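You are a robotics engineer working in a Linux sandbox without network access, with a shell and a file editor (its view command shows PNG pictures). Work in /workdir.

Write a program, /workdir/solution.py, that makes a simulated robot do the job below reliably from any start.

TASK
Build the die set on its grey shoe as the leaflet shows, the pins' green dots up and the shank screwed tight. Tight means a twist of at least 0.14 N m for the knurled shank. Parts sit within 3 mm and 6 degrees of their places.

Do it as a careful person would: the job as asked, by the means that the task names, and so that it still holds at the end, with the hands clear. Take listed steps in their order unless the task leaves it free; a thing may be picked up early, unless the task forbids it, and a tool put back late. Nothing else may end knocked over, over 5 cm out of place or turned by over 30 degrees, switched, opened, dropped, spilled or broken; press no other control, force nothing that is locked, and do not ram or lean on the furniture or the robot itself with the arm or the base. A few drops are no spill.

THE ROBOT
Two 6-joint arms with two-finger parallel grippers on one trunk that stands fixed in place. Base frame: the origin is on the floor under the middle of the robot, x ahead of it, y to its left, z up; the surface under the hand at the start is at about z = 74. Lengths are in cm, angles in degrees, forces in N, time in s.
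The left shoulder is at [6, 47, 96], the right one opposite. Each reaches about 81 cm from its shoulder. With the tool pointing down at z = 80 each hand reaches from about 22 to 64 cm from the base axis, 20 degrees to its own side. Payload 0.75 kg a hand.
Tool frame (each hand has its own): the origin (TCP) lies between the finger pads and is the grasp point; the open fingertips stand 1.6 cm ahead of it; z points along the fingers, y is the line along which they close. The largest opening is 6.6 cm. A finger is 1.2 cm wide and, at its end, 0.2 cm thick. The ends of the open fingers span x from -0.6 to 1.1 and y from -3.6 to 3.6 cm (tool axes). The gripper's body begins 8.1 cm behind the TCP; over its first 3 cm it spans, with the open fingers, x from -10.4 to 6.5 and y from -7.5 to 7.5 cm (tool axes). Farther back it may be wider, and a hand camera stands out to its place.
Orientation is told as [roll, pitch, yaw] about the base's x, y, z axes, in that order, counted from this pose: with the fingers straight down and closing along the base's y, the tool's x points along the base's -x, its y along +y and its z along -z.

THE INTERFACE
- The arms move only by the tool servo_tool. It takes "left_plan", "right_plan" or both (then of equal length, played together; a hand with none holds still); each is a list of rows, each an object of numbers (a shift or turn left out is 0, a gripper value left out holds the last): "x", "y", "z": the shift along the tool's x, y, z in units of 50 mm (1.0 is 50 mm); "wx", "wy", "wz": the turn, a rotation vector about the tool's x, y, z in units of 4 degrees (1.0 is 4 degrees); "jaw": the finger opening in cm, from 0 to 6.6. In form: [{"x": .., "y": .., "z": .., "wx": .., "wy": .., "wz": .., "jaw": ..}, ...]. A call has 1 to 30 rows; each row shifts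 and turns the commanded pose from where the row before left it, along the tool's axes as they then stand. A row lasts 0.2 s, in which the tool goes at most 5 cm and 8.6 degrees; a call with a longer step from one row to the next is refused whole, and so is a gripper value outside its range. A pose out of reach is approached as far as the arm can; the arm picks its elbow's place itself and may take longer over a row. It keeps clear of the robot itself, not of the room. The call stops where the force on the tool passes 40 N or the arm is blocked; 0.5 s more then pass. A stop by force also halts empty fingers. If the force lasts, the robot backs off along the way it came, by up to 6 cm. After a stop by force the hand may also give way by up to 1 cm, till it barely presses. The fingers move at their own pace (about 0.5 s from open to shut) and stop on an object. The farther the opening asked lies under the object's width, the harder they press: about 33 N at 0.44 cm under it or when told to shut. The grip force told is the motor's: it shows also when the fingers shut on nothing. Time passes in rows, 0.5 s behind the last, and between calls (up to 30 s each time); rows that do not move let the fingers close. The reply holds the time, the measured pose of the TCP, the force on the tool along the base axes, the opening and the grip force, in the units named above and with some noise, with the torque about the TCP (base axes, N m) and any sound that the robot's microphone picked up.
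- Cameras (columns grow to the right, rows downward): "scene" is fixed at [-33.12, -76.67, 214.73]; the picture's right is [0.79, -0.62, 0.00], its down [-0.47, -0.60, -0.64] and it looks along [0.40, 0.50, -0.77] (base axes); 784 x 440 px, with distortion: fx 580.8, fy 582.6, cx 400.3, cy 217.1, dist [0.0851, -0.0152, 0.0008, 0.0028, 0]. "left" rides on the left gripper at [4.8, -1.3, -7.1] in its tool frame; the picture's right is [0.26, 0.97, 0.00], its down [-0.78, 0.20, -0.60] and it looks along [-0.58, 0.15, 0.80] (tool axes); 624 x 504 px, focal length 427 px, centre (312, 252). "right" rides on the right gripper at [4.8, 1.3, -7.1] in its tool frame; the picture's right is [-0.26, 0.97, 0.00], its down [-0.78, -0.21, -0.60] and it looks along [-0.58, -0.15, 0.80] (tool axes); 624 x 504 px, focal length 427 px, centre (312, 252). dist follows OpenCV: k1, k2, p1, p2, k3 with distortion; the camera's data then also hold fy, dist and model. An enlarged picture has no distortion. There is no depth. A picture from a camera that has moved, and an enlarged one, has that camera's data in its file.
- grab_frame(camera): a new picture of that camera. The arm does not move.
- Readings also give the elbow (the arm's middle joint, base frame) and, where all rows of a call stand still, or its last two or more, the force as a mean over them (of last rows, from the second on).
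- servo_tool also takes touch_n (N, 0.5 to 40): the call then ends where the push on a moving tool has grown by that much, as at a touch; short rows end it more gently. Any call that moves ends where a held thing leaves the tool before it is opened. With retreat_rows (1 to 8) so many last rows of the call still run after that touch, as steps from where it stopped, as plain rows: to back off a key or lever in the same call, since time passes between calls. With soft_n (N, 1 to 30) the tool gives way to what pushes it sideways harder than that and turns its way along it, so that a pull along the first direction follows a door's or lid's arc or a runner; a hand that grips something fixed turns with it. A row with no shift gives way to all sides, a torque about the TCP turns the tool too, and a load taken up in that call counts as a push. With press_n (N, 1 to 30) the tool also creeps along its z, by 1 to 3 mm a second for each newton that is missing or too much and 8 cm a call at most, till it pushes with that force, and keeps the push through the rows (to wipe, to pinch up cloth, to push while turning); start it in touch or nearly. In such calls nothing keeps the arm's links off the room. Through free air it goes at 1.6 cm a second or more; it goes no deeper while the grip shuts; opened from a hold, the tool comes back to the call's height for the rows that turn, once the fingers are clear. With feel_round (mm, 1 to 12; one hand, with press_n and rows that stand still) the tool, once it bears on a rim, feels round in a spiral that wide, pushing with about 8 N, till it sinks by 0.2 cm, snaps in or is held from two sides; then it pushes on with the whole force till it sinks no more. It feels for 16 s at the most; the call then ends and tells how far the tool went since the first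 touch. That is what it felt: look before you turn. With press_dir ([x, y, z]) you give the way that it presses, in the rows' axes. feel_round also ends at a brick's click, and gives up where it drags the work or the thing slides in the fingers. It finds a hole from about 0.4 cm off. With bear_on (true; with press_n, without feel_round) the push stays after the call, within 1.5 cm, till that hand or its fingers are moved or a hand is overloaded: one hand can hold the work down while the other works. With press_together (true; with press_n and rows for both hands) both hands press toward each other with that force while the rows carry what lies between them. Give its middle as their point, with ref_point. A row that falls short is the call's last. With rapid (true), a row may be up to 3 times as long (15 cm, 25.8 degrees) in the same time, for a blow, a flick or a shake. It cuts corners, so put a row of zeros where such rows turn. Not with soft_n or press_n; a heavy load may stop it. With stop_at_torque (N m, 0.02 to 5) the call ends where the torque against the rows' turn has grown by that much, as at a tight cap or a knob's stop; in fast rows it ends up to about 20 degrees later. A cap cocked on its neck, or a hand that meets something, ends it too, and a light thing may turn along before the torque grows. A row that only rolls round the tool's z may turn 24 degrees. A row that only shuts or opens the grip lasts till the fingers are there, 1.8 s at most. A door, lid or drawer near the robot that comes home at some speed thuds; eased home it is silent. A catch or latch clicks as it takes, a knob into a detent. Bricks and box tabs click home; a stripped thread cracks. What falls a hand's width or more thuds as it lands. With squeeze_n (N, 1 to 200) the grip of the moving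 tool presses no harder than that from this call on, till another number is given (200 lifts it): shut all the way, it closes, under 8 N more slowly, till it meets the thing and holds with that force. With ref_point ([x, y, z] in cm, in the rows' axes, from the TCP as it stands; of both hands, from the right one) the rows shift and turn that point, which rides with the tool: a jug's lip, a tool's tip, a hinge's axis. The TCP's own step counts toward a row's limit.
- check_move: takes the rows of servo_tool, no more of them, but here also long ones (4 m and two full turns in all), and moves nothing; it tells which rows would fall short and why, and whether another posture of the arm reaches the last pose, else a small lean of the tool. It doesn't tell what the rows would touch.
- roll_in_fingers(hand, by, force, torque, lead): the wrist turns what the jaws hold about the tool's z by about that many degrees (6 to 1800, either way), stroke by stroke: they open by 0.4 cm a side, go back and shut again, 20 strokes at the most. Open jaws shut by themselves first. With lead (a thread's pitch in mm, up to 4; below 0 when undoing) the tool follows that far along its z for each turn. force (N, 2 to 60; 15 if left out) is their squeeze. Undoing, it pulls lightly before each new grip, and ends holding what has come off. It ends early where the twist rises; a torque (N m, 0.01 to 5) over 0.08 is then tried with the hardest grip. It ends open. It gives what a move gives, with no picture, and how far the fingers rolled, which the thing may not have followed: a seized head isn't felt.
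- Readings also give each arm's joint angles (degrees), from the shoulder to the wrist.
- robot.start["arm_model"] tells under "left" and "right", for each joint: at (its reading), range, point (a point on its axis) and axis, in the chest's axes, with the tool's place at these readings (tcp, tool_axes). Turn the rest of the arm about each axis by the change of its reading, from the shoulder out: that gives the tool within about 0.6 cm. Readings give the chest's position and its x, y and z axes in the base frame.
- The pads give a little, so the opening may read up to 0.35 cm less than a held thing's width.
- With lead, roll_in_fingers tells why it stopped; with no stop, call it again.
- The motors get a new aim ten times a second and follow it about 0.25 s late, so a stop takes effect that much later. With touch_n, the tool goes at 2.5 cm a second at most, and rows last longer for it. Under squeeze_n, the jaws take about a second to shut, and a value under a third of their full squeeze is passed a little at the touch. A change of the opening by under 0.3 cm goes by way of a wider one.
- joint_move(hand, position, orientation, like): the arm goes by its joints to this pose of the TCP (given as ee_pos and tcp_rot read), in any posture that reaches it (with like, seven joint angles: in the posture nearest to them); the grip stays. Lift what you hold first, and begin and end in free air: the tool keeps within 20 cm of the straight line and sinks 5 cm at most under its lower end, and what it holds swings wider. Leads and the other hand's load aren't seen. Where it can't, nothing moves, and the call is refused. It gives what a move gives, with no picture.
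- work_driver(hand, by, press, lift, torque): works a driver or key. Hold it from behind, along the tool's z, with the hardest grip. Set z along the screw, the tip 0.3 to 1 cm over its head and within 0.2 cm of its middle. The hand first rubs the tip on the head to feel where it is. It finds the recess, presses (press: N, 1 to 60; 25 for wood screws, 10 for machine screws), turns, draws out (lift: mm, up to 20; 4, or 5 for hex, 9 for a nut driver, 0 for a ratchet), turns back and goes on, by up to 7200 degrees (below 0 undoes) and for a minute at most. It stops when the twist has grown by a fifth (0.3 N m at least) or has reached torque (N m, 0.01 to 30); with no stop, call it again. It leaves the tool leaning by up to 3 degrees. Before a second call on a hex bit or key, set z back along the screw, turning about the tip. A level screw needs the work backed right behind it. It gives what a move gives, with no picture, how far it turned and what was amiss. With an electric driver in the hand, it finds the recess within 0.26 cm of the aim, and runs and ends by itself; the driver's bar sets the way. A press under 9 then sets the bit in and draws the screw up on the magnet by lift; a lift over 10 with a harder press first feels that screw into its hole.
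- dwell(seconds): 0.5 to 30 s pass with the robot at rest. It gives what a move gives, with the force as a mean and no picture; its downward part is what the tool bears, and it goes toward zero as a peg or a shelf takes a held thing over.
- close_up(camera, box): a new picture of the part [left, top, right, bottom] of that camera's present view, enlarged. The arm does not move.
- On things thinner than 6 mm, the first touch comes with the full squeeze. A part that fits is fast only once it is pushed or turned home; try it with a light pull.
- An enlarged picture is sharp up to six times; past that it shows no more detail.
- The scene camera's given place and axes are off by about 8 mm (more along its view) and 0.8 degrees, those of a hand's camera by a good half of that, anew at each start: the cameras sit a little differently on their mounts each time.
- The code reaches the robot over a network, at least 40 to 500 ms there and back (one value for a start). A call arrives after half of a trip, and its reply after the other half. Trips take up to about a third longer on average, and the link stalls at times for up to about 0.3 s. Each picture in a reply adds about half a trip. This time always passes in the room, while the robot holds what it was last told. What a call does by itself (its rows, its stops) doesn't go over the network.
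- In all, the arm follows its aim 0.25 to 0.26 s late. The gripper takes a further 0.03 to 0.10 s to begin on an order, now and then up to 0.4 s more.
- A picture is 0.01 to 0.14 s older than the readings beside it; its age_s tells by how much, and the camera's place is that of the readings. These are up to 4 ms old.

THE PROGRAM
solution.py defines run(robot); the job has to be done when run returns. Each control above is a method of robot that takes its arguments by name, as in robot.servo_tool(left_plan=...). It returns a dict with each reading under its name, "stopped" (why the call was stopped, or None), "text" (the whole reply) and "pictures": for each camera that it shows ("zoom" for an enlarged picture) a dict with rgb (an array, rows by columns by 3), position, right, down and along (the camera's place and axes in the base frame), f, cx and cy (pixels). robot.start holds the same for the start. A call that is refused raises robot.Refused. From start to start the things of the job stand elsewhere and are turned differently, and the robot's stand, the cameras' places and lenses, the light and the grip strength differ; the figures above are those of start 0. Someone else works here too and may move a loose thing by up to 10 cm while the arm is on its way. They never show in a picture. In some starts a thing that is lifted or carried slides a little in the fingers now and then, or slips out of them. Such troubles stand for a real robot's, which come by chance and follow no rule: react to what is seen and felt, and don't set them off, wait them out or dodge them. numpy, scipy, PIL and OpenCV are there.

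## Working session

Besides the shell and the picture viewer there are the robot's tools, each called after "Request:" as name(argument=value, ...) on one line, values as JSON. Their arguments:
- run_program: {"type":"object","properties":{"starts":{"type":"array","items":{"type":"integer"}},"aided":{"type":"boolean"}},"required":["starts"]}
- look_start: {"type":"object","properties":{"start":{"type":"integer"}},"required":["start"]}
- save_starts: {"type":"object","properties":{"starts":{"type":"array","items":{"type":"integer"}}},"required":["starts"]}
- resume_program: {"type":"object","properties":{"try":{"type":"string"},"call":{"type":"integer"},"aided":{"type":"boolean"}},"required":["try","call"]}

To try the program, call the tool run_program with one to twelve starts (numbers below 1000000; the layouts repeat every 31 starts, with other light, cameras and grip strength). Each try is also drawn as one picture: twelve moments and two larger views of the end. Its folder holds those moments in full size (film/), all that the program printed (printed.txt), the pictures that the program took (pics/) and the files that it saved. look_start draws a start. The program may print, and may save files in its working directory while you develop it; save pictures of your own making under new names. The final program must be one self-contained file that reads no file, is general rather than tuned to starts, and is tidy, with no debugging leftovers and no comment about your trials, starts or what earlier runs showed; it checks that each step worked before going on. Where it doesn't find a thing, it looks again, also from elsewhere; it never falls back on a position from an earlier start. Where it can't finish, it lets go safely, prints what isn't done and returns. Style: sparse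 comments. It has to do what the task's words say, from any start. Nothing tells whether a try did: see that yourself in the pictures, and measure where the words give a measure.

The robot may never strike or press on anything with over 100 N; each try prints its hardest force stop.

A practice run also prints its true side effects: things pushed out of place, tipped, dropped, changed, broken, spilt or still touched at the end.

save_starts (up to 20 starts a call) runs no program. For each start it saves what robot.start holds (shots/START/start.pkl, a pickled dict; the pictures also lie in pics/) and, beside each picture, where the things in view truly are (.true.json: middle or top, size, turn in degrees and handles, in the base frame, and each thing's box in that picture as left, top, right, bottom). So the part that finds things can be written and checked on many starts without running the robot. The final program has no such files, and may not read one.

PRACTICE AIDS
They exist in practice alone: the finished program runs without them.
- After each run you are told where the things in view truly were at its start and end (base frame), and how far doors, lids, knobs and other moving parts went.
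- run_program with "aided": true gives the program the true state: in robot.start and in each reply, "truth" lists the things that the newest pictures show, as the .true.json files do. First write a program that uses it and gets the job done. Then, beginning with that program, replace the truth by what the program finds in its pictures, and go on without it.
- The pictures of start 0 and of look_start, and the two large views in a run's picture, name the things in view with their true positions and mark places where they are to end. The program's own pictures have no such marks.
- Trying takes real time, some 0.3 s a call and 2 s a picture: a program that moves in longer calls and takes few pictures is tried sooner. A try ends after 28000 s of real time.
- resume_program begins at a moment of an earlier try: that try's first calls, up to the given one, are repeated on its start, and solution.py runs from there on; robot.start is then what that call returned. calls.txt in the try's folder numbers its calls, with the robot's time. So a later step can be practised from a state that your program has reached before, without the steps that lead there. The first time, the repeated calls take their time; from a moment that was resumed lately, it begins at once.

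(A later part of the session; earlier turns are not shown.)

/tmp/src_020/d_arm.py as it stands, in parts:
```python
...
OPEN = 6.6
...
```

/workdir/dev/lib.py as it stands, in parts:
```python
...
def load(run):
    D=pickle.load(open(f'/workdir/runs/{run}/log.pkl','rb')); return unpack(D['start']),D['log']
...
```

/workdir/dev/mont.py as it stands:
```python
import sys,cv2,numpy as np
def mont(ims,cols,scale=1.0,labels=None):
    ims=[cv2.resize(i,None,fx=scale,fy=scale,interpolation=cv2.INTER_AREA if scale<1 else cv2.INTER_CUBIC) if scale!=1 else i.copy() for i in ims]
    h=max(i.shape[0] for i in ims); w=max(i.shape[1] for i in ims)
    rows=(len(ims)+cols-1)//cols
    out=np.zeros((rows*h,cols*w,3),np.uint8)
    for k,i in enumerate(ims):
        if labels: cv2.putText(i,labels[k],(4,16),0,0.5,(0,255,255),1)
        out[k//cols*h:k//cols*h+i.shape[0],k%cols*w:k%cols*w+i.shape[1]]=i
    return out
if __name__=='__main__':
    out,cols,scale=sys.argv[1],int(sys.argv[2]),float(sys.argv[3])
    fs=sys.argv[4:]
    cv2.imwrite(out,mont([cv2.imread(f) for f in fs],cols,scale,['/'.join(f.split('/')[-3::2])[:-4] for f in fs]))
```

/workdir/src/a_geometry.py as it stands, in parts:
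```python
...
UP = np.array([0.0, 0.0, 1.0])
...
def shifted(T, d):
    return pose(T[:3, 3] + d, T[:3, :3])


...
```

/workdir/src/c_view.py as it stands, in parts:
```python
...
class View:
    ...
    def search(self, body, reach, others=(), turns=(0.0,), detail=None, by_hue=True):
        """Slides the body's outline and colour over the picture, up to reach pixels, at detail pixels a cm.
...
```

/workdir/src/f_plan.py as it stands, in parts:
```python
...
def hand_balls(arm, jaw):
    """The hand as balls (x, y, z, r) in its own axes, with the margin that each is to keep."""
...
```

```bash
cd /workdir; python3 - <<'E'
import pickle,re,collections
O=pickle.load(open('runs/024_start1/stand.pkl','rb'))
C=collections.Counter(re.sub(r'-?[\d.]+(, -?[\d.]+)*','#',t)[:230] for _,_,t in O)
for k,n in C.most_common(6): print(n,k)
print(next(t for _,_,t in O if 'body' in t)[:420])
E
```

```text
377 every row is in reach
69 left hand would fall short: row # (row #: the arm would meet the robot's body; short by # cm and # degrees; no clear posture reaches the last pose from here; it does with the tool turned by [#] degrees about the base axes)
67 right hand would fall short: row # (row #: the arm would meet the robot's body; short by # cm and # degrees; no clear posture reaches the last pose from here; it does with the tool turned by [#] degrees about the base axes)
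40 right hand would fall short: row # (row #: the arm would meet the robot's body; short by # cm and # degrees; no clear posture reaches the last pose from here)
36 left hand would fall short: row # (row #: the arm would meet the other arm; short by # cm and # degrees; another posture of the arm reaches the last pose)
21 left hand would fall short: row # (row #: the arm would meet the robot's body; short by # cm and # degrees; no clear posture reaches the last pose from here)
left hand would fall short: row 16, 17, 18, 19, 20, 21, 22, 23, 24, 25, 26, 27, 28 (row 16: the arm would meet the robot's body; short by 0.5 cm and 0.0 degrees; no clear posture reaches the last pose from here)
```

```bash
cd /workdir; cat > dev/standfit.py <<'E'
from lib import *
import re
from scipy.optimize import least_squares
O=pickle.load(open('runs/024_start1/stand.pkl','rb')); B=[];F=[]
for side,P,t in O:
    m=re.search(r"\(row (\d+): the arm would meet the robot's body; short by ([\d.]+)",t); sg=1 if side=='left' else -1
    fix=lambda T:T@np.diag([1,sg,1,1])
    if m and int(m[1])>2: k=int(m[1])-1; B.append(fix(shifted(P[k],min(.8,float(m[2]))*UP))); F+=[fix(T) for T in P[:k-1][::3]]
    elif t.startswith('every'): F+=[fix(T) for T in P[::-4]]
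B=np.array(B);F=np.array(F); print(len(B),len(F))
def clear(p,T):
    b=p[2:].reshape(-1,4); b=np.vstack([b,b[:2]*[1,-1,1,1]]); W=np.einsum('nij,kj->nki',T[:,:3,:3],b[:,:3])+T[:,None,:3,3]
    dx,dz=W[...,0]-p[0],W[...,2]-p[1]
    return np.hypot(np.maximum(dx,0),np.maximum(dz,0))+np.minimum(np.maximum(dx,dz),0)-b[:,3]
def res(p): return np.r_[clear(p,B).min(1),np.minimum(clear(p,F).min(1),0),.03*(p-p0)]
for X0,Z0 in ((18,86),(20,84)):
  p0=np.r_[X0,Z0, 0,3.5,-8,2, 0,6,-10,2, 0,0,-20,4, 5,-1,-8,3, -8,0,-11,3, 0,0,-14,4, 0,0,0,3]
  r=least_squares(res,p0,loss='soft_l1',f_scale=.3); p=r.x
  print(p[:2],'\n',p[2:].reshape(-1,4).round(1).tolist(),np.bincount(clear(p,B).argmin(1))); e=clear(p,B).min(1); print(np.percentile(e,[0,5,50,95,100]),np.percentile(clear(p,F).min(1),[0,.5,2]))
print([(round(T[1,3]),round(x,1)) for T,x in zip(B,e) if abs(x)>.7])
E
python3 dev/standfit.py
```

```text
202 4050
[20.713 86.676] 
 [[0.1, -2.9, -4.3, -0.5], [-0.0, 6.3, -8.6, -1.8], [0.5, 1.1, -20.3, 2.3], [5.1, -1.2, -8.2, -2.4], [-5.6, 0.1, -12.0, 0.3], [-8.8, 0.1, -9.7, -2.1], [-0.2, 0.1, -0.3, -0.8]] [57  8  1 14  2 10 66 30 14]
[-0.872 -0.608  0.025  1.053  5.35 ] [-0.726 -0.168  0.05 ]
[20.772 86.461] 
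 [[0.0, -2.9, -4.2, -0.5], [0.1, 6.2, -8.5, -1.8], [-0.0, 0.9, -20.9, 2.5], [5.2, -1.2, -8.0, -2.5], [-8.2, -0.3, -12.4, 0.2], [-0.6, 0.2, -15.8, 0.6], [-0.2, 0.1, -1.0, -0.5]] [58  8  0 14 11  1 74 23 13]
[-1.408 -0.634  0.033  1.006  5.726] [-1.408 -0.154  0.341]
[(27, np.float64(1.1)), (44, np.float64(0.8)), (-2, np.float64(1.0)), (3, np.float64(0.7)), (3, np.float64(-0.9)), (-16, np.float64(-1.2)), (-1, np.float64(0.9)), (12, np.float64(-1.4)), (-6, np.float64(0.9)), (2, np.float64(0.9)), (19, np.float64(1.0)), (-29, np.float64(0.8)), (44, np.float64(4.0)), (23, np.float64(0.9)), (-12, np.float64(0.8)), (4, np.float64(1.2)), (-19, np.float64(0.7)), (35, np.float64(-0.7)), (9, np.float64(1.0)), (-18, np.float64(0.9)), (36, np.float64(0.8)), (33, np.float64(1.2)), (27, np.float64(0.9)), (-28, np.float64(1.0)), (-21, np.float64(1.1)), (-13, np.float64(-0.8)), (-13, np.float64(1.1)), (15, np.float64(0.8)), (-2, np.float64(-0.8)), (43, np.float64(5.7)), (-20, np.float64(-0.8)), (8, np.float64(1.3)), (-9, np.float64(0.9)), (36, np.float64(1.2)), (-24, np.float64(-0.7))]
```

```bash
cd /workdir; python3 - <<'E'
s=open('dev/standfit.py').read(); i=s.index('def clear')
s=s[:i]+'''
class A: sign=1
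HB=hand_balls(A,OPEN)[:-3]
def clear(p,T):
    b=np.vstack([HB,p[3:].reshape(-1,4)]); W=np.einsum('nij,kj->nki',T[:,:3,:3],b[:,:3])+T[:,None,:3,3]
    dx,dz=W[...,0]-p[0],W[...,2]-p[1]
    return np.hypot(np.maximum(dx,0),np.maximum(dz,0))+np.minimum(np.maximum(dx,dz),0)-b[:,3]-p[2]
def res(p): return np.r_[clear(p,B).min(1),np.minimum(clear(p,F).min(1),0),.05*(p-p0)]
F=F[clear(np.r_[18,85,0,0,0,-20,5,-8,0,-12,4],F).min(1)<4]
p0=np.r_[18,85,1, 5.4,-1.4,-8,2.4, -8.3,0,-11.5,3, 0,0,-20,4, 0,0,-14,4, -5,0,-11,3]
r=least_squares(res,p0,loss='soft_l1',f_scale=.3); p=r.x
print(p[:3],p[3:].reshape(-1,4).round(1).tolist()); a=clear(p,B).argmin(1); e=clear(p,B).min(1); print(np.percentile(e,[0,5,50,95,99]),np.percentile(clear(p,F).min(1),[0,.5,2]))
g=np.where(a<96,a//12,np.where(a<len(HB),8,a-len(HB)+9))
for k in np.unique(g): print(k,(g==k).sum(),np.percentile(e[g==k],[0,50,100]).round(1),end=' | ')
'''
open('dev/standfit.py','w').write(s)
E
python3 dev/standfit.py
```

```text
202 4050
[18.613 85.139 -1.981] [[5.0, -1.4, -9.1, 1.8], [-8.2, -0.4, -10.5, 2.1], [0.0, 0.0, -20.0, 4.0], [-0.4, -0.3, -14.5, 3.2], [-5.0, 0.0, -11.0, 3.0]]
[-1.572 -0.69   0.084  0.614  1.591] [-0.783 -0.537 -0.04 ]
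0 43 [-0.4  0.2  5.9] | 1 7 [0.1 0.5 0.8] | 2 9 [0.1 0.4 0.5] | 3 16 [-0.4  0.2  0.4] | 4 20 [-0.2  0.1  0.3] | 5 21 [-0.3  0.1  1.6] | 6 23 [-0.3  0.1  0.7] | 7 22 [-1.  -0.3  0.3] | 8 16 [-1.6 -0.7  0.2] | 9 13 [-0.5 -0.1  0.7] | 10 11 [-0.5  0.   0.6] | 12 1 [-0. -0. -0.] | 
```

```bash
cd /workdir; python3 - <<'E'
import sys; sys.path.insert(0,'dev')
from lib import *
st,L=load('024_start1'); print({k:str(v)[:60] for k,v in next(r for _,_,r in L if 'body' in r['text']).items()}); print([k for k in st])
for s in (0,1,2,10,16,26,32,33):
    st=pickle.load(open(f'shots/{s}/start.pkl','rb')); print(s,st['chest position'],st['arm_model']['left']['point'][:2],st['arm_model']['right']['point'][1])
cv2.imwrite('v/a.png',mont([cv2.imread(f'shots/{s}/pics/000_scene.png') for s in (1,32,10,26)],2,.9))
E
```

```text
{'stopped': 'None', 'text': 'left hand would fall short: row 16, 17, 18, 19, 20, 21, 22, ', 'left hand would fall short': 'row 16, 17, 18, 19, 20, 21, 22, 23, 24, 25, 26, 27, 28 (row ', 'truth': "[{'name': 'passed pin', 'centre': [38.3, 27.9, 77.6], 'size'", 'pictures': '{}'}
['stopped', 'text', 'clock', 'left_ee_pos', 'left_tcp_rot', 'left_wrist_force', 'left_torque', 'left_gripper_width', 'left_finger_force', 'left_joint angles', 'left_elbow', 'right_ee_pos', 'right_tcp_rot', 'right_wrist_force', 'right_torque', 'right_gripper_width', 'right_finger_force', 'right_joint angles', 'right_elbow', 'chest position', 'chest axes', 'truth', 'pictures', 'arm_model']
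0 [0.0, -0.0, 96.01] [[6.0, 47.0, -4.8], [6.0, 47.0, 0.0]] [6.0, -47.0, 0.0]
1 [0.03, 0.01, 95.98] [[6.0, 47.0, -4.81], [6.0, 47.0, 0.0]] [6.0, -47.0, 0.0]
2 [-0.0, 0.01, 96.0] [[6.0, 47.0, -4.81], [6.0, 47.0, 0.0]] [6.0, -47.0, 0.0]
10 [0.01, -0.01, 96.01] [[6.0, 47.0, -4.8], [6.0, 47.0, 0.0]] [6.0, -47.0, 0.0]
16 [-0.0, 0.01, 96.01] [[6.0, 47.0, -4.81], [6.0, 47.0, 0.0]] [6.0, -47.0, 0.0]
26 [0.0, -0.01, 96.0] [[6.0, 47.0, -4.8], [6.0, 47.0, 0.0]] [6.0, -47.0, 0.0]
32 [-0.0, 0.01, 96.0] [[6.0, 47.0, -4.8], [6.0, 47.0, 0.0]] [6.0, -47.0, 0.0]
33 [0.01, -0.01, 96.0] [[6.0, 47.0, -4.8], [6.0, 47.0, 0.0]] [6.0, -47.0, 0.0]
```

View /workdir/v/a.png

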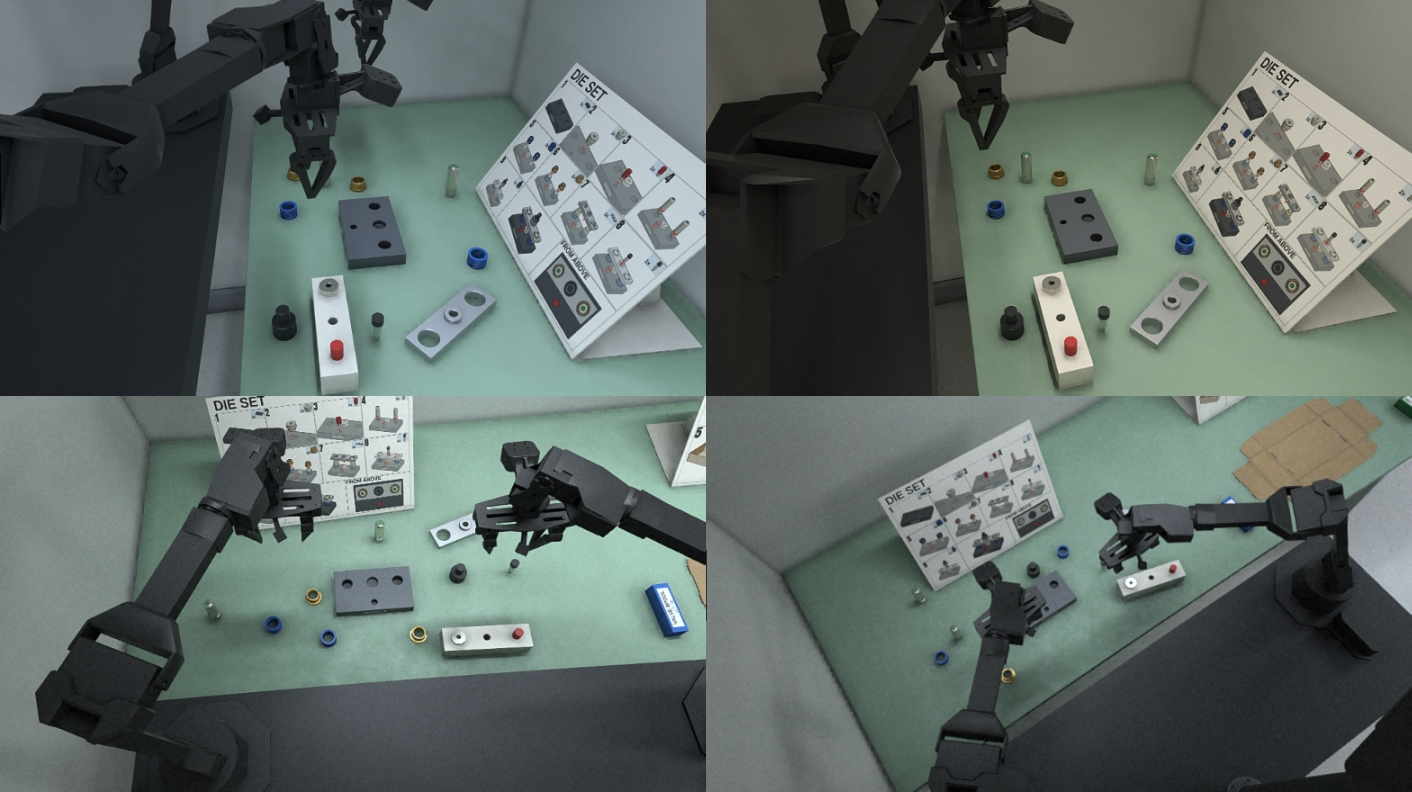

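```bash
cd /workdir; wc -l src/*; ls dev
```

```text
   98 src/a_geometry.py
  178 src/b_shapes.py
  214 src/c_view.py
  234 src/d_arm.py
  461 src/e_map.py
  189 src/f_plan.py
  411 src/g_job.py
 1785 total
bodyfit.py
build.py
d
ed.py
errm.py
fing.py
fr.py
fr2.py
fr3.py
fr4.py
harness.py
held.py
jl.py
k0.py
lib.py
mont.py
oc.py
ov.py
over.py
plan_all.py
posefit.py
poses.pkl
rd.py
reach.py
replay8.py
s
shapefit.py
shots.py
slides.py
standfit.py
sv.py
t1.py
t2.py
t3.py
t_disc.py
t_held.py
t_ident.py
t_slide.py
tx.py
x_drop.py
x_probe.py
x_restore.py
x_screw.py
x_screw2.py
x_stand.py
x_step.py
x_survey.py
x_try.py
```

```bash
cd /workdir; cat src/g_job.py
```

```text
# ---------------------------------------------------------------- the job

# The leaflet's steps: the part, its seat on the shoe and the heights above it at which it has to find a way in.
STEPS = [("button", (0, ROW_Y, 1.6), (0.9,)), ("post", (0, POST_Y, 1.4), (1.1,))]
STEPS += [(kind, (x, ROW_Y, z), (entry,)) for kind, z, entry in (("pin", 0.5, 2.0), ("spring", 2.5, 5.2), ("bush", 4.7, 3.0))
          for x in (PIN_X, -PIN_X)]
STEPS += [("plate", (0, ROW_Y, 5.25), (2.45, 1.45)), ("punch", (0, ROW_Y, 3.85), (3.7,)), ("shank", (0, ROW_Y, 7.3), (1.5,))]
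PITCH, SHANK_HOME, TIGHT = 0.15, 6.7, 0.2
PARK = (27, 45, 108)
SURVEY = {"left": [(26, 42), (42, 38), (42, 14), (26, 16)], "right": [(26, -24), (42, -22), (36, -6), (24, -2)]}


class Job:
    def __init__(self, robot):
        self.robot = robot
        self.arms = [Arm(robot, "left"), Arm(robot, "right")]
        self.world = Map(self.arms)
        self.out, self.view, self.steps = None, None, list(STEPS)

    # -------- moving and looking

    def travel(self, arm, T, **options):
        """Goes up, across and down to about the pose T."""
        if self.out not in (None, arm):
            self.park(self.out)
        self.out = arm
        goal = arm.within_reach(arm.reading_for(T))
        for step in (4.0, 2.0, 1.0, 1.0):
            stopped = arm.send(route(self.world, arm, goal), step=step, wait=1, **options)
            self.check_hold(arm)
            if not stopped and norm(gap(arm.read, goal)[:3]) < 3:
                return
        raise Trouble("the arm does not get there")

    def park(self, arm):
        self.out = arm
        self.travel(arm, pose(np.array(PARK) * [1, arm.sign, 1], DOWN))
        self.out = None

    def look(self, arm, **options):
        """Takes a picture into the map. Gives the bodies seen."""
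        self.view = arm.picture()
        slid = self.world.follow_slide(self.view) if arm.held else np.zeros(6)
        seen = self.world.update(self.view, **options)
        if norm(slid[:3]) > 1.0 or norm(slid[3:]) > 10 * DEG:
            raise Trouble(f"the {arm.held.kind} has slid in the fingers")
        return seen

    def survey(self):
        views = []
        self.park(self.arms[1])
        for arm in self.arms:
            own = []
            for xy in SURVEY[arm.side]:
                self.travel(arm, pose([*xy, 104], hand_axes(-15 * DEG * arm.sign, -15 * DEG)), jaw=OPEN)
                own.append(arm.picture())
                if len(own) == 2:
                    arm.send([], wait=3, jaw=3.5)
                    self.world.set_mount(arm, [own[-1], arm.picture()])
            for view in own:
                self.world.update(view, enough=0.92)
            views += own
        self.world.leaflet.find(views)
        for view in views:
            if self.world.missing():
                self.world.update(view)
        for xy in itertools.product((54, 30), (-25, 0, 22, 45)):
            if self.world.missing():
                self.look_at(np.r_[xy, TABLE], 30, 10)
        for body in self.world.loose:
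            body.checked = True

    def look_at(self, target, distance, slant, turn=0.0, **options):
        """Looks with the nearer hand that can. Gives the bodies seen, or None if neither can."""
        def effort(arm):
            return norm(target[:2] - arm.shoulder[:2]) - (12 if arm is self.out else 0)

        holding = [arm for arm in self.arms if arm.held]
        for arm in holding or sorted(self.arms, key=effort):
            T = view_pose(self.world, arm, target, distance, slant, turn)
            if T is not None:
                self.travel(arm, T, jaw=None if arm.held else OPEN)
                return self.look(arm, **options)
        return None

    def seats(self, kind):
        """The poses in which a part of that kind may sit in a hole or on a pin."""
        poses = [shoe.T @ pose(seat) for k, seat, _ in self.steps[:2] if k == kind for shoe in self.world.of("shoe")]
        return poses + self.world.holder_seats(kind)

    def examine(self, kind, at):
        """Looks closely from several sides at what may be the part, and maps it once two looks agree."""
        earlier, blanks = [], 0
        for turn in (35, -35, 0, 70, -70, 15, -15):
            if self.look_at(at, 14 + 1.2 * SHAPES[kind].span, 25, turn, enough=1) is None:
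                continue
            body = identify(self.view, kind, self.view.project(at), self.world.bodies, self.seats(kind))
            dbg(' examine', kind, body.middle, lean_of(body.T) / DEG, quality(body), tru(self, body))
            if quality(body) < 0.42 or norm(body.middle - at) > 4 + body.shape.span:
                blanks += 1
                if blanks > 1 + len(earlier):
                    break
                continue
            for other in earlier:
                along = body.T[:3, 2] @ other.T[:3, 2]
                alike = (abs(along) if kind == "spring" else along) > 0.97 and norm(body.middle - other.middle) < 0.9
                if alike and quality(body) + quality(other) > 1.1:
                    self.world.lay(body)
                    return True
            at, earlier = body.middle, earlier + [body]
        return False

    def hunt(self, kind, near, everywhere=True):
        """Looks for a missing part, first round the place given, then all over the bench."""
        world, tried = self.world, []
        spots = sorted(itertools.product((26, 42, 58), range(-32, 60, 17)), key=lambda xy: norm(xy - near))
        sights = [(near, 15, 0, 0.7), (near, 15, 70, 0.7)] + [(xy, 10, 0, 0.7) for xy in spots]
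        sights += [(xy, 30, -40, 0.55) for xy in [near] + spots]
        for xy, slant, turn, enough in sights if everywhere else sights[:4]:
            count = len(world.of(kind))
            if self.look_at(np.r_[xy, TABLE], 30, slant, turn, enough=enough) is None:
                continue
            if kind not in GRIPS:
                if len(world.of(kind)) > count:
                    return
                continue
            view, guesses = self.view, [b for b in world.of(kind) if not b.checked]
            for body in guesses:
                world.forget(body)
            pixels = [view.project(Body(kind, T).middle) for T in self.seats(kind) if view.shows(T[None, :3, 3])[0]]
            pixels += strangers(view, kind, world.bodies, world.leaflet)
            guesses += [identify(view, kind, uv, world.bodies, self.seats(kind)) for uv in pixels]
            for body in sorted(guesses, key=lambda b: 0.02 * norm(b.xy - near) - quality(b)):
                fresh = not any(norm(body.xy - p) < 2.5 and e == enough for p, e in tried)
                if fresh and quality(body) > 0.7 * enough:
                    tried.append((body.xy, enough))
                    if self.examine(kind, body.middle):
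                        return

    def take_stock(self, kind):
        """Finds again what has gone from its place, and gives the loose parts of that kind."""
        world = self.world
        for body in [b for b in world.loose if b.kind in GRIPS and not b.checked]:
            world.lose(body)
        for other in world.missing():
            needed = other in ("shoe", kind) and not world.of(other)
            if other in world.missing() and (needed or other in world.lost):
                self.hunt(other, world.lost.get(other, np.array([42.0, 10.0])), needed)
                if other not in world.missing() or not needed:
                    world.lost.pop(other, None)
        return world.of(kind) if world.shoe else []

    # -------- picking and placing

    def holding_turn(self, arm, body, T, hold):
        turn = stance(self.world, arm, body, T, hold, slack=1.5)[1]
        if turn is None:
            raise Trouble(f"the {body.kind} cannot be held there")
        return turn

    def check_hold(self, arm):
        body = arm.held
        if body and arm.jaw < 0.6:
            body.T, arm.held = arm.tool @ arm.grip, None
            self.world.lose(body)
            raise Trouble(f"the {body.kind} has slipped out of the hand")

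    def pick(self, arm, body, hold):
        world, grip, turn = self.world, hold.grip, self.holding_turn(arm, body, body.T, hold)
        over = body.hull[:, 2].max() - apply(body.T @ turn @ inv(grip), PAD)[2] + 0.4

        def above(height):
            return drawn_back(body.T @ turn @ inv(grip), height)

        self.travel(arm, above(over + 5), jaw=opening_at(world, arm, body, above(0), hold.width))
        for height, doubt in ((over + 1.2, 0.4), (0.7, 0.2)):
            world.loosen(body, spread_of(doubt, yaw=2))
            if body not in self.look(arm):
                world.lose(body)
                raise Trouble(f"the {body.kind} is not where it was")
            arm.settle(above(height), within=0.2, rise=0.35, tries=6)
        if not arm.settle(above(0), within=0.1, rise=0.1) and norm(gap(arm.tool, above(0))[:3]) > 0.3:
            arm.wary += 0.7
            self.back_off(arm, body, hold.width)
            raise Trouble(f"the hand does not get to the {body.kind}")
        arm.send([], wait=3, jaw=0.0)
        if not -0.45 - 0.4 * (lean_of(body.T) > 0.3) < arm.jaw - hold.width < 0.25 + 0.5 * (lean_of(body.T) > 0.3):
            self.back_off(arm, body, hold.width)
            world.lose(body)
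            raise Trouble(f"the fingers did not close on the {body.kind}")
        start, arm.held = arm.tool, body
        arm.grip = inv(start) @ body.T @ turn
        arm.grip[1, 3] -= apply(arm.grip, apply(inv(grip), PAD))[1]
        world.enter(body, SLIDE + spread_of(0.1, 0.1, 3, 3) * (lean_of(body.T) > DEG))
        X = np.vstack([body.hull, body.T[:3, 3]])
        caught = [h for h in np.arange(0.3, 7, 0.45) if room_for(world, X + max(0.3, h - 0.6) * UP, body).min() < 0.1]
        for height in caught + [max(caught + [1.5]) + 2]:
            arm.edge_to(shifted(start, height * UP), arm.grip[:3, 3])
            self.check_hold(arm)
        self.look(arm)

    def put(self, arm, place, entries=()):
        """Sets the held part down at place(), threading it in at each entry's height above that."""
        body = arm.held
        turn = self.holding_turn(arm, body, place(), Hold(arm.grip, arm.jaw, False))

        def at(height):
            return shifted(place() @ turn @ inv(arm.grip), height * UP)

        def height():
            return (arm.tool @ arm.grip)[2, 3] - place()[2, 3]

        def sink(to, **options):
            stopped = arm.edge_to(at(to), arm.grip[:3, 3], touching=True, **options)
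            self.check_hold(arm)
            dbg('  sink', options.get('push'), options.get('stir'), (inv(place()) @ arm.tool @ arm.grip)[:3, 3], (inv(place()) @ arm.tool @ arm.grip)[:2, 2] * 57, arm.force[2])
            return not stopped

        def lower(floor, patience):
            stuck = 0
            while stuck <= patience and height() > floor + 0.15:
                z = height()
                stride = 0.45 if any(0 < entry - z < 0.6 for entry in entries) else 0.9
                if not sink(z if stuck else max(z - stride, floor - 0.1), push=stuck and 1.5 + stuck, stir=0.3 * (stuck > 1)):
                    break
                stuck = 0 if z - height() > 0.15 else stuck + 1

        def thread_in(entry, aside):
            foot = arm.grip[:3, 3]
            arm.settle(shifted(at(entry - 0.05), aside - 0.35 * arm.swoop(foot)), foot, within=0.05)
            dbg(' entry', (inv(place()) @ arm.tool @ arm.grip)[:3, 3], (inv(place()) @ arm.tool @ arm.grip)[:2, 2] * 57, arm.force[2])
            return any(sink(entry - 0.3, using=SHOULDER, push=push) and height() < entry - 0.2 for push in (0, 1.5, 3))

        top = max(entries, default=0.0)
        self.travel(arm, at(top + 4))
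        self.look(arm)
        for attempt in range(8):
            arm.settle(at(top + 1.1), arm.grip[:3, 3], within=0.2, rise=0.35, tries=6)
            seen = self.look(arm)
            self.check_hold(arm)
            aside = rot_z(2.4 * attempt) @ [0.09 * (attempt > 1), 0, 0]
            if all(thread_in(entry, aside) for entry in entries):
                lower(0, 3 if entries else 1)
                sink(height(), push=2.0)
                self.look(arm)
                dbg(' home', attempt, height(), lean_of(body.T) / DEG, arm.force[2], tru(self, body))
                home = height() < max(0.3, min(entries, default=0) - 0.8) and lean_of(inv(place()) @ body.T) < 6 * DEG
                if home or attempt and not entries:
                    return self.release(arm)
            for z in np.arange(height() + 0.4, top + 0.6, 0.5):
                arm.edge_to(at(z), arm.grip[:3, 3])
        raise Trouble(f"the {body.kind} does not go in")

    def release(self, arm):
        body = arm.held
        arm.edge_to(arm.tool, touching=True)
        body.T, arm.held = arm.tool @ arm.grip, None
        self.world.enter(body, spread_of(0.7, 0.7, 2, 2 if body.shape.box else 0))
        self.back_off(arm, body, arm.jaw)

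    def back_off(self, arm, body, width):
        arm.send([], wait=3, jaw=opening_at(self.world, arm, body, arm.tool, width))
        arm.edge_to(drawn_back(arm.tool, 3.5), step=1.5)

    def set_down(self, arm, T):
        body = arm.held
        self.put(arm, lambda: T)
        self.world.lay(body)
        if body not in self.look(arm):
            self.world.lose(body)

    def empty_hands(self):
        """Sets a held part down close by: upright if it can be, or else as it hangs."""
        for arm in (arm for arm in self.arms if arm.held):
            body, hold = arm.held, Hold(arm.grip, arm.jaw, False)
            body.T = arm.tool @ arm.grip
            spots = sorted(free_spots(self.world, body, arm, arm)[:150], key=lambda T: norm(T[:2, 3] - body.xy))
            spots += [shifted(body.T, [*(T[:2, 3] - body.xy), TABLE - body.hull[:, 2].min()]) for T in spots]
            T = next((T for T in spots if stance(self.world, arm, body, T, hold)[0] < 40), None)
            if T is None:
                raise Trouble(f"there is no room to put the {body.kind} down")
            self.set_down(arm, T)

    def sits(self, body, seat, arm=None):
        """Whether the part is seen in that seat, at once from the arm given or else from elsewhere."""
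        for turn in [None] * bool(arm) + [0, 50, -50]:
            seen = self.look(arm) if turn is None else self.look_at(body.middle, 17, 40, turn) or []
            if body not in self.world.loose or not self.world.shoe:
                break
            off = inv(self.world.shoe.T @ seat) @ body.T
            top = apply(off, body.shape.height * UP) - (body.shape.height + 0.1) * UP
            dbg(' sits', body in seen, top, round(lean_of(off) / DEG, 1), round(quality(body), 2), tru(self, body))
            if body in seen and quality(body) > 0.6 and norm(top[:2]) < 0.35 and abs(top[2]) < 0.3 and lean_of(off) < 4 * DEG:
                self.world.build_in(body, seat)
                return True
        return False

    def advance(self, bodies):
        """Takes one of the parts a stage nearer to its seat. Gives the step that this completes, if any."""
        world, (kind, seat, entries) = self.world, self.steps[0]
        for step, body in itertools.product(self.steps[:2], bodies):
            there = step[0] == kind and norm(body.middle - Body(kind, world.shoe.T @ pose(step[1])).middle) < 0.9
            if there and self.sits(body, pose(step[1])):
                return step
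        goal = world.shoe.T @ pose(seat)
        bodies = sorted(world.of(kind), key=lambda b: -norm(b.middle - self.arms[0].shoulder) - 30 * b.hull[:, 2].min())
        for slack, body in itertools.product((0.0, 1.0), bodies):
            carry = Planner(world, body, slack).next_carry(goal)
            if carry:
                break
        else:
            raise Trouble(f"no hand can take the {kind}")
        dbg('=====', kind, carry.arm.side, round(np.arctan2(-carry.hold.grip[0, 2], -carry.hold.grip[2, 2]) / DEG), 'm' * carry.hold.makeshift, slack, body.xy, round(lean_of(body.T) / DEG), '->', carry.goal[:3, 3], round(lean_of(carry.goal) / DEG), round(carry.cost))
        self.pick(carry.arm, body, carry.hold)
        if carry.goal is not goal:
            return self.set_down(carry.arm, carry.goal)
        shoe = world.shoe
        self.put(carry.arm, lambda: shoe.T @ pose(seat), entries)
        return self.steps[0] if self.sits(body, pose(seat), carry.arm) else world.lose(body)

    def build_next(self):
        kind, last = self.steps[0][0], "it does not stay there"
        for _ in range(12):
            try:
                self.empty_hands()
                bodies = self.take_stock(kind)
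                if not bodies:
                    last = "it or the shoe is not to be found"
                    break
                done = self.advance(bodies)
                if done:
                    return self.steps.remove(done)
            except Trouble as trouble:
                dbg('TROUBLE', trouble)
                last = trouble
        raise Trouble(f"the {kind} did not get to its place: {last}")

    # -------- screwing

    def tighten(self):
        """Screws the shank down stroke by stroke till the wrist feels it tight."""
        arm, body = self.arms[0], self.world.built[-1]
        grip, width, _ = hold_for("shank")
        grip[:2, 3] = 0

        def around(roll, height=0.0):
            T = shifted(body.T @ inv(grip), height * UP)
            return T @ pose(0, rot_z(roll - arm.joints(arm.reading_for(T))[5]))

        self.travel(arm, around(0, 8), jaw=width + WIDE)
        for height in (4.5, 0.5):
            self.look(arm)
            arm.settle(around(0, height), np.zeros(3), within=0.2, rise=0.35, tries=6)
        turned, snug, tight = 0.0, False, False
        for stroke in range(16):
            start = -(40 if snug else 130) * DEG
            arm.roll(start - 6 * DEG - arm.joints(arm.read)[5])
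            self.look(arm)
            arm.settle(around(start), np.zeros(3))
            if snug:
                arm.roll(4 * DEG)
                friction = arm.twist()
            arm.send([], wait=3, jaw=0.0)
            if abs(arm.jaw - width) > 0.3:
                raise Trouble("the fingers did not close on the shank")
            for _ in range(10 if snug else 0):
                arm.roll(3 * DEG, touching=True)
                twist = arm.twist() - friction
                dbg(' twist', twist, friction, arm.jaw)
                tight = twist > TIGHT
                if tight:
                    break
            snug = not snug and bool(arm.roll(-2 * start, 9 * DEG, touching=True, stop_at_torque=0.08))
            went = arm.joints(arm.read)[5] - start
            turned += went
            body.seat[2, 3] = max(SHANK_HOME, body.seat[2, 3] - PITCH * went / (2 * np.pi))
            arm.send([], wait=3, jaw=width + WIDE)
            dbg(' stroke', turned / DEG, snug, tight, tru(self, body))
            if tight:
                break
        arm.edge_to(shifted(arm.tool, 5 * UP), step=1.5)
        self.look(arm)
        dbg(' screwed', tru(self, body))
        if not tight:
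            raise Trouble("the shank does not get tight")

    def withdraw(self):
        """Lets go of what is still held and takes the hands away."""
        try:
            self.empty_hands()
        except Trouble as trouble:
            print("Could not put a part down:", trouble)
        if self.out:
            self.park(self.out)


def run(robot):
    job = Job(robot)
    try:
        job.survey()
        while job.steps:
            job.build_next()
        job.tighten()
        print("The die set is built and its shank is tight.")
    except (Trouble, robot.Refused) as trouble:
        undone = [step[0] for step in job.steps] + ["tightening the shank"]
        print(f"Stopped, as {trouble}. Not done: {', '.join(undone)}.")
    try:
        job.withdraw()
    except (Trouble, robot.Refused) as trouble:
        print("Could not take the hands away:", trouble)
```

```bash
cd /workdir; cat src/a_geometry.py src/b_shapes.py
```

```text
"""Builds the die set: finds the parts with the hand cameras and sets them in one by one."""
import collections
import copy
import itertools

import cv2
import numpy as np

DEG = np.pi / 180
UP = np.array([0.0, 0.0, 1.0])
DOWN = np.diag([-1.0, 1.0, -1.0])
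TABLE = 74.0


class Trouble(Exception):
    """A step did not work out."""


# ---------------------------------------------------------------- geometry

def norm(v):
    return np.linalg.norm(v, axis=-1)


def unit(v):
    v = np.asarray(v, float)
    return v / np.maximum(norm(v), 1e-12)[..., None]


def rot(v):
    return cv2.Rodrigues(np.array(v, float))[0]


def turn_of(R):
    return cv2.Rodrigues(np.ascontiguousarray(R[:3, :3]))[0].ravel()


def rot_y(a):
    return rot([0, a, 0])


def rot_z(a):
    return rot([0, 0, a])


def swing(a, b):
    """The shortest rotation that takes the direction a to b."""
    c = np.cross(a, b)
    return rot(unit(c) * np.arctan2(norm(c), np.dot(a, b)))


def wrap(a, period=2 * np.pi):
    return (a + period / 2) % period - period / 2


def pose(p, R=None):
    T = np.eye(4)
    T[:3, 3] = p
    if R is not None:
        T[:3, :3] = R
    return T


def inv(T):
    return pose(-T[:3, :3].T @ T[:3, 3], T[:3, :3].T)


def apply(T, X):
    return np.asarray(X, float) @ T[:3, :3].T + T[:3, 3]


def shifted(T, d):
    return pose(T[:3, 3] + d, T[:3, :3])


def nudged(T, d):
    """T shifted by d[:3] and turned about its own origin by d[3:]."""
    return pose(T[:3, 3] + d[:3], rot(d[3:6]) @ T[:3, :3])


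def gap(A, B):
    """The nudge that takes A to B."""
    return np.r_[B[:3, 3] - A[:3, 3], turn_of(B[:3, :3] @ A[:3, :3].T)]


def yaw_of(T):
    return np.arctan2(T[1, 0], T[0, 0])


def lean_of(T):
    return np.arccos(np.clip(T[2, 2], -1, 1))


def hand_axes(heading, lean=0.0):
    """Fingers down, leaning outward along the heading, closing level."""
    return rot_z(heading) @ rot_y(-lean) @ DOWN


# ---------------------------------------------------------------- the parts

class Shape:
    """A part, upright, with its origin in the middle of its foot.

    drums: (r, z0, z1); box: (half length, half width, height); bores: (x, y, r, floor);
    rings: round edges (x, y, r, z[, fillet]); patch: a ring (r0, r1, z) of the part's colour;
    flank: the first drum's colour; lying: by how many degrees the part leans when it lies on its side;
    marks: discs (x, y, r, z) within which it may show further edges.
    """

    def __init__(self, colour, patch, drums=(), box=None, bores=(), rings=(), flank=None, lying=90, marks=()):
        self.colour, self.patch, self.drums = colour, patch, drums
        self.box, self.bores, self.rings = box, bores, rings
        self.flank, self.lying, self.marks = flank or colour, lying, marks
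        self.height = max([d[2] for d in drums] + [box[2] if box else 0])
        self.radius = np.hypot(*box[:2]) if box else max(d[0] for d in drums)
        self.span = np.hypot(self.radius, self.height / 2)
        hull = [(r * np.cos(a), r * np.sin(a), z) for r, z0, z1 in drums
                for z in np.linspace(z0, z1, 2 + int(z1 - z0) // 2) for a in np.arange(12) * 30 * DEG]
        if box:
            hull += itertools.product(np.linspace(-box[0], box[0], 9), (-box[1], 0, box[1]), (0, box[2]))
        self.hull = np.array(hull)

    def resting(self, xy, level=TABLE, lean=0.0, yaw=0.0):
        """Its pose with the middle over xy and the lowest point on that level."""
        R = rot_z(yaw) @ rot_y(lean)
        return pose([*(xy - R[:2, 2] * self.height / 2), level - (self.hull @ R[2]).min()], R)

    def distance(self, X):
        """About how far the points lie outside the part, bores filled."""
        r, z = np.hypot(X[..., 0], X[..., 1]), X[..., 2]
        outs = [(r - R, np.maximum(z0 - z, z - z1)) for R, z0, z1 in self.drums]
        if self.box:
            a, b, h = self.box
            outs.append((np.maximum(abs(X[..., 0]) - a, abs(X[..., 1]) - b), np.maximum(-z, z - h)))
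        return np.min([np.maximum(*out) for out in outs], axis=0)

    def holds(self, X, grow):
        inside = self.distance(X) < grow
        for x, y, r, floor in self.bores:
            inside &= (np.hypot(X[..., 0] - x, X[..., 1] - y) > r - grow) | (X[..., 2] < floor + grow)
        return inside

    def edges(self, eye, step):
        """Points and tangents along each edge or outline that may show from the eye."""
        found = []

        def line(a, b):
            a, b = np.array(a, float), np.array(b, float)
            n = max(2, int(norm(b - a) / step))
            found.append((a + (b - a) * ((np.arange(n) + 0.5) / n)[:, None], np.tile(unit(b - a), (n, 1))))

        for x, y, r, z, *fillet in self.rings:
            phi = np.linspace(0, 2 * np.pi, max(12, int(2 * np.pi * r / step)), endpoint=False)
            out = np.c_[np.cos(phi), np.sin(phi), 0 * phi]
            X, along = r * out + [x, y, z], np.cross(UP, out)
            if fillet:
                n = unit(np.cross(along, X - eye))
                n *= np.sign((n * (out + UP)).sum(1))[:, None]
                rim = (n[:, 2] > 0) & ((n * out).sum(1) > 0)
                X, along = (X + fillet[0] * n)[rim], along[rim]
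            found.append((X, along))
        for r, z0, z1 in (d for d in self.drums if d[2] - d[1] > 0.7):
            half = np.arccos(min(1.0, r / (np.hypot(*eye[:2]) + 1e-9)))
            for phi in np.arctan2(eye[1], eye[0]) + np.array([half, -half]):
                line([r * np.cos(phi), r * np.sin(phi), z0 + 0.1], [r * np.cos(phi), r * np.sin(phi), z1 - 0.1])
        if self.box:
            a, b, h = self.box
            corners = np.array([(a, b), (-a, b), (-a, -b), (a, -b)])
            facing = [eye[1] > b, eye[0] < -a, eye[1] < -b, eye[0] > a]
            for i, (p, q) in enumerate(zip(corners, np.roll(corners, -1, 0))):
                line([*p, h], [*q, h])
                if facing[i]:
                    line([*p, 0.03], [*q, 0.03])
                if facing[i] or facing[i - 1]:
                    line([*p, 0.1], [*p, h - 0.1])
        return found

    def patch_points(self):
        r0, r1, z = self.patch
        k = np.arange(90)
        r = np.sqrt(r0 ** 2 + (r1 ** 2 - r0 ** 2) * (k + 0.5) / len(k))
        X = np.c_[r * np.cos(2.4 * k), r * np.sin(2.4 * k), np.full(len(k), z)]
        return X[self.holds(X - 0.2 * UP, -0.1)] if self.box else X

    def flank_points(self):
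        r, z0, z1 = self.drums[0]
        k = np.arange(90)
        return np.c_[r * np.cos(2.4 * k), r * np.sin(2.4 * k), z0 + (z1 - z0) * (k + 0.5) / len(k)]


PIN_X, ROW_Y, POST_Y = 5.6, 1.7, -3.1
SHOE_BORES = [(-PIN_X, ROW_Y, 1.1, 0.5), (PIN_X, ROW_Y, 1.1, 0.5), (0, ROW_Y, 1.21, 1.5), (0, POST_Y, 0.59, 1.3)]
SHAPES = {
    "shoe": Shape("slate", (0, 9, 2.45), box=(8.48, 4.98, 2.45), bores=SHOE_BORES,
                  rings=[(x, y, r, 2.36) for x, y, r, _ in SHOE_BORES]),
    "holder": Shape("white", (0, 9, 3.96), box=(9.0, 2.5, 3.96), bores=[(0, 0, 0.64, 1.0)],
                    rings=[(0, 0, 0.64, 3.89)], marks=[(-6, 0, 1.3, 3.96), (6, 0, 1.3, 3.96)]),
    "plate": Shape("steel", (1.5, 8, 1.36), box=(8.0, 2.5, 1.36), drums=[(1.3, 1.4, 2.26)],
                   bores=[(-PIN_X, 0, 1.51, -1), (PIN_X, 0, 1.51, -1), (0, 0, 0.55, -1)],
                   rings=[(-PIN_X, 0, 1.51, 1.27), (PIN_X, 0, 1.51, 1.27), (0, 0, 0.55, 2.19), (0, 0, 1.3, 2.24)]),
    "button": Shape("steel", (0.6, 1.4, 2.0), drums=[(1.49, 0.9, 1.98), (1.19, 0, 0.9)], bores=[(0, 0, 0.41, -1)],
                    rings=[(0, 0, 1.47, 1.96), (0, 0, 1.49, 0.91), (0, 0, 0.41, 1.92), (0, 0, 1.17, 0.05),
                           (0, 0, 0.41, 0.02)], flank="sheen"),
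    "post": Shape("red", (0, 0.8, 3.3), drums=[(0.89, 1.1, 3.26), (0.58, 0, 1.1)],
                  rings=[(0, 0, 0.87, 3.22), (0, 0, 0.88, 1.14), (0, 0, 0.55, 0.05)]),
    "pin": Shape("green", (0, 0.38, 7.2), drums=[(1.09, 0, 6.65), (0.6, 6.65, 7.2)], flank="sheen",
                 rings=[(0, 0, 0.47, 7.19), (0, 0, 1.08, 0.05), (0, 0, 0.58, 6.66, 0.5), (0, 0, 1.1, 1.75)]),
    "spring": Shape("blue", (1.25, 1.6, 2.2), drums=[(1.66, 0, 2.18)], bores=[(0, 0, 1.2, -1)],
                    rings=[(0, 0, 1.67, 2.15), (0, 0, 1.19, 2.17), (0, 0, 1.65, 0.02), (0, 0, 1.22, 0.03)]),
    "bush": Shape("brass", (1.15, 1.45, 2.0), drums=[(1.83, 0, 0.48), (1.49, 0.48, 1.9)], bores=[(0, 0, 1.11, -1)],
                  rings=[(0, 0, 1.47, 1.84), (0, 0, 1.11, 1.9), (0, 0, 1.83, 0.45), (0, 0, 1.82, 0.03),
                         (0, 0, 1.11, 0.11)], lying=103.5),
    "punch": Shape("black", (0, 0.8, 4.9), drums=[(0.89, 3.74, 4.87), (0.58, 1.4, 3.74), (0.39, 0, 1.4)],
                   rings=[(0, 0, 0.88, 4.84), (0, 0, 0.87, 3.76), (0, 0, 0.57, 1.44), (0, 0, 0.39, 0.02)], lying=82.5),
    "shank": Shape("black", (0, 0.9, 4.85), drums=[(1.77, 0, 2.62), (0.97, 2.62, 4.83)],
                   rings=[(0, 0, 0.96, 4.78), (0, 0, 1.76, 2.59), (0, 0, 1.76, 0.08), (0, 0, 1.45, 0)], lying=110),
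}


class Body:
    """A part with its pose T, its slot in the map's state and, once built in, its seat on the shoe."""

    def __init__(self, kind, T):
        self.kind, self.shape, self.T = kind, SHAPES[kind], T
        self.slot, self.seat = None, None
        self.score, self.fit, self.misses, self.checked = 0.0, 0.0, 0, False

    @property
    def xy(self):
        return self.middle[:2]

    @property
    def middle(self):
        return apply(self.T, [0, 0, self.shape.height / 2])

    @property
    def hull(self):
        return apply(self.T, self.shape.hull)

    @property
    def glints(self):
        """Whether it lies on the bench with highlights that outshine its outline."""
        return self.kind in ("pin", "button", "punch") and abs(self.T[2, 2]) < 0.6 and self.middle[2] < TABLE + 2.8

    def finish(self):
        """The colour by which it is known as it stands or lies, and points of it that have that colour."""
        if lean_of(self.T) < 35 * DEG or self.shape.box:
            return self.shape.colour, self.shape.patch_points()
        return self.shape.flank, self.shape.flank_points()

    def distance(self, X):
        return self.shape.distance(apply(inv(self.T), X))

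    def turned(self, angle):
        """Its pose after a turn about the upright through its middle."""
        return pose(self.middle, rot_z(angle)) @ shifted(self.T, -self.middle)

    def reversed(self):
        """Its pose with the two ends changed over."""
        return self.T @ pose(self.shape.height * UP, DOWN)

    def hides(self, eye, X, grow):
        """Which of the points it covers, seen from the eye."""
        reach = self.shape.span + 0.3
        ray, hidden = unit(eye - X), np.zeros(len(X), bool)
        nearest = ((self.middle - X) * ray).sum(1)
        half = np.sqrt(np.maximum(reach ** 2 - norm(X + ray * nearest[:, None] - self.middle) ** 2, 0))
        near = (half > 0) & (nearest + half > 0.1)
        if near.any():
            start, end = np.maximum(nearest - half, 0.08)[near], (nearest + half)[near]
            t = start[:, None] + (end - start)[:, None] * np.linspace(0, 1, 28) ** 1.6
            P = X[near, None] + ray[near, None] * t[..., None]
            hidden[near] = self.shape.holds(apply(inv(self.T), P), grow).any(1)
        return hidden
```

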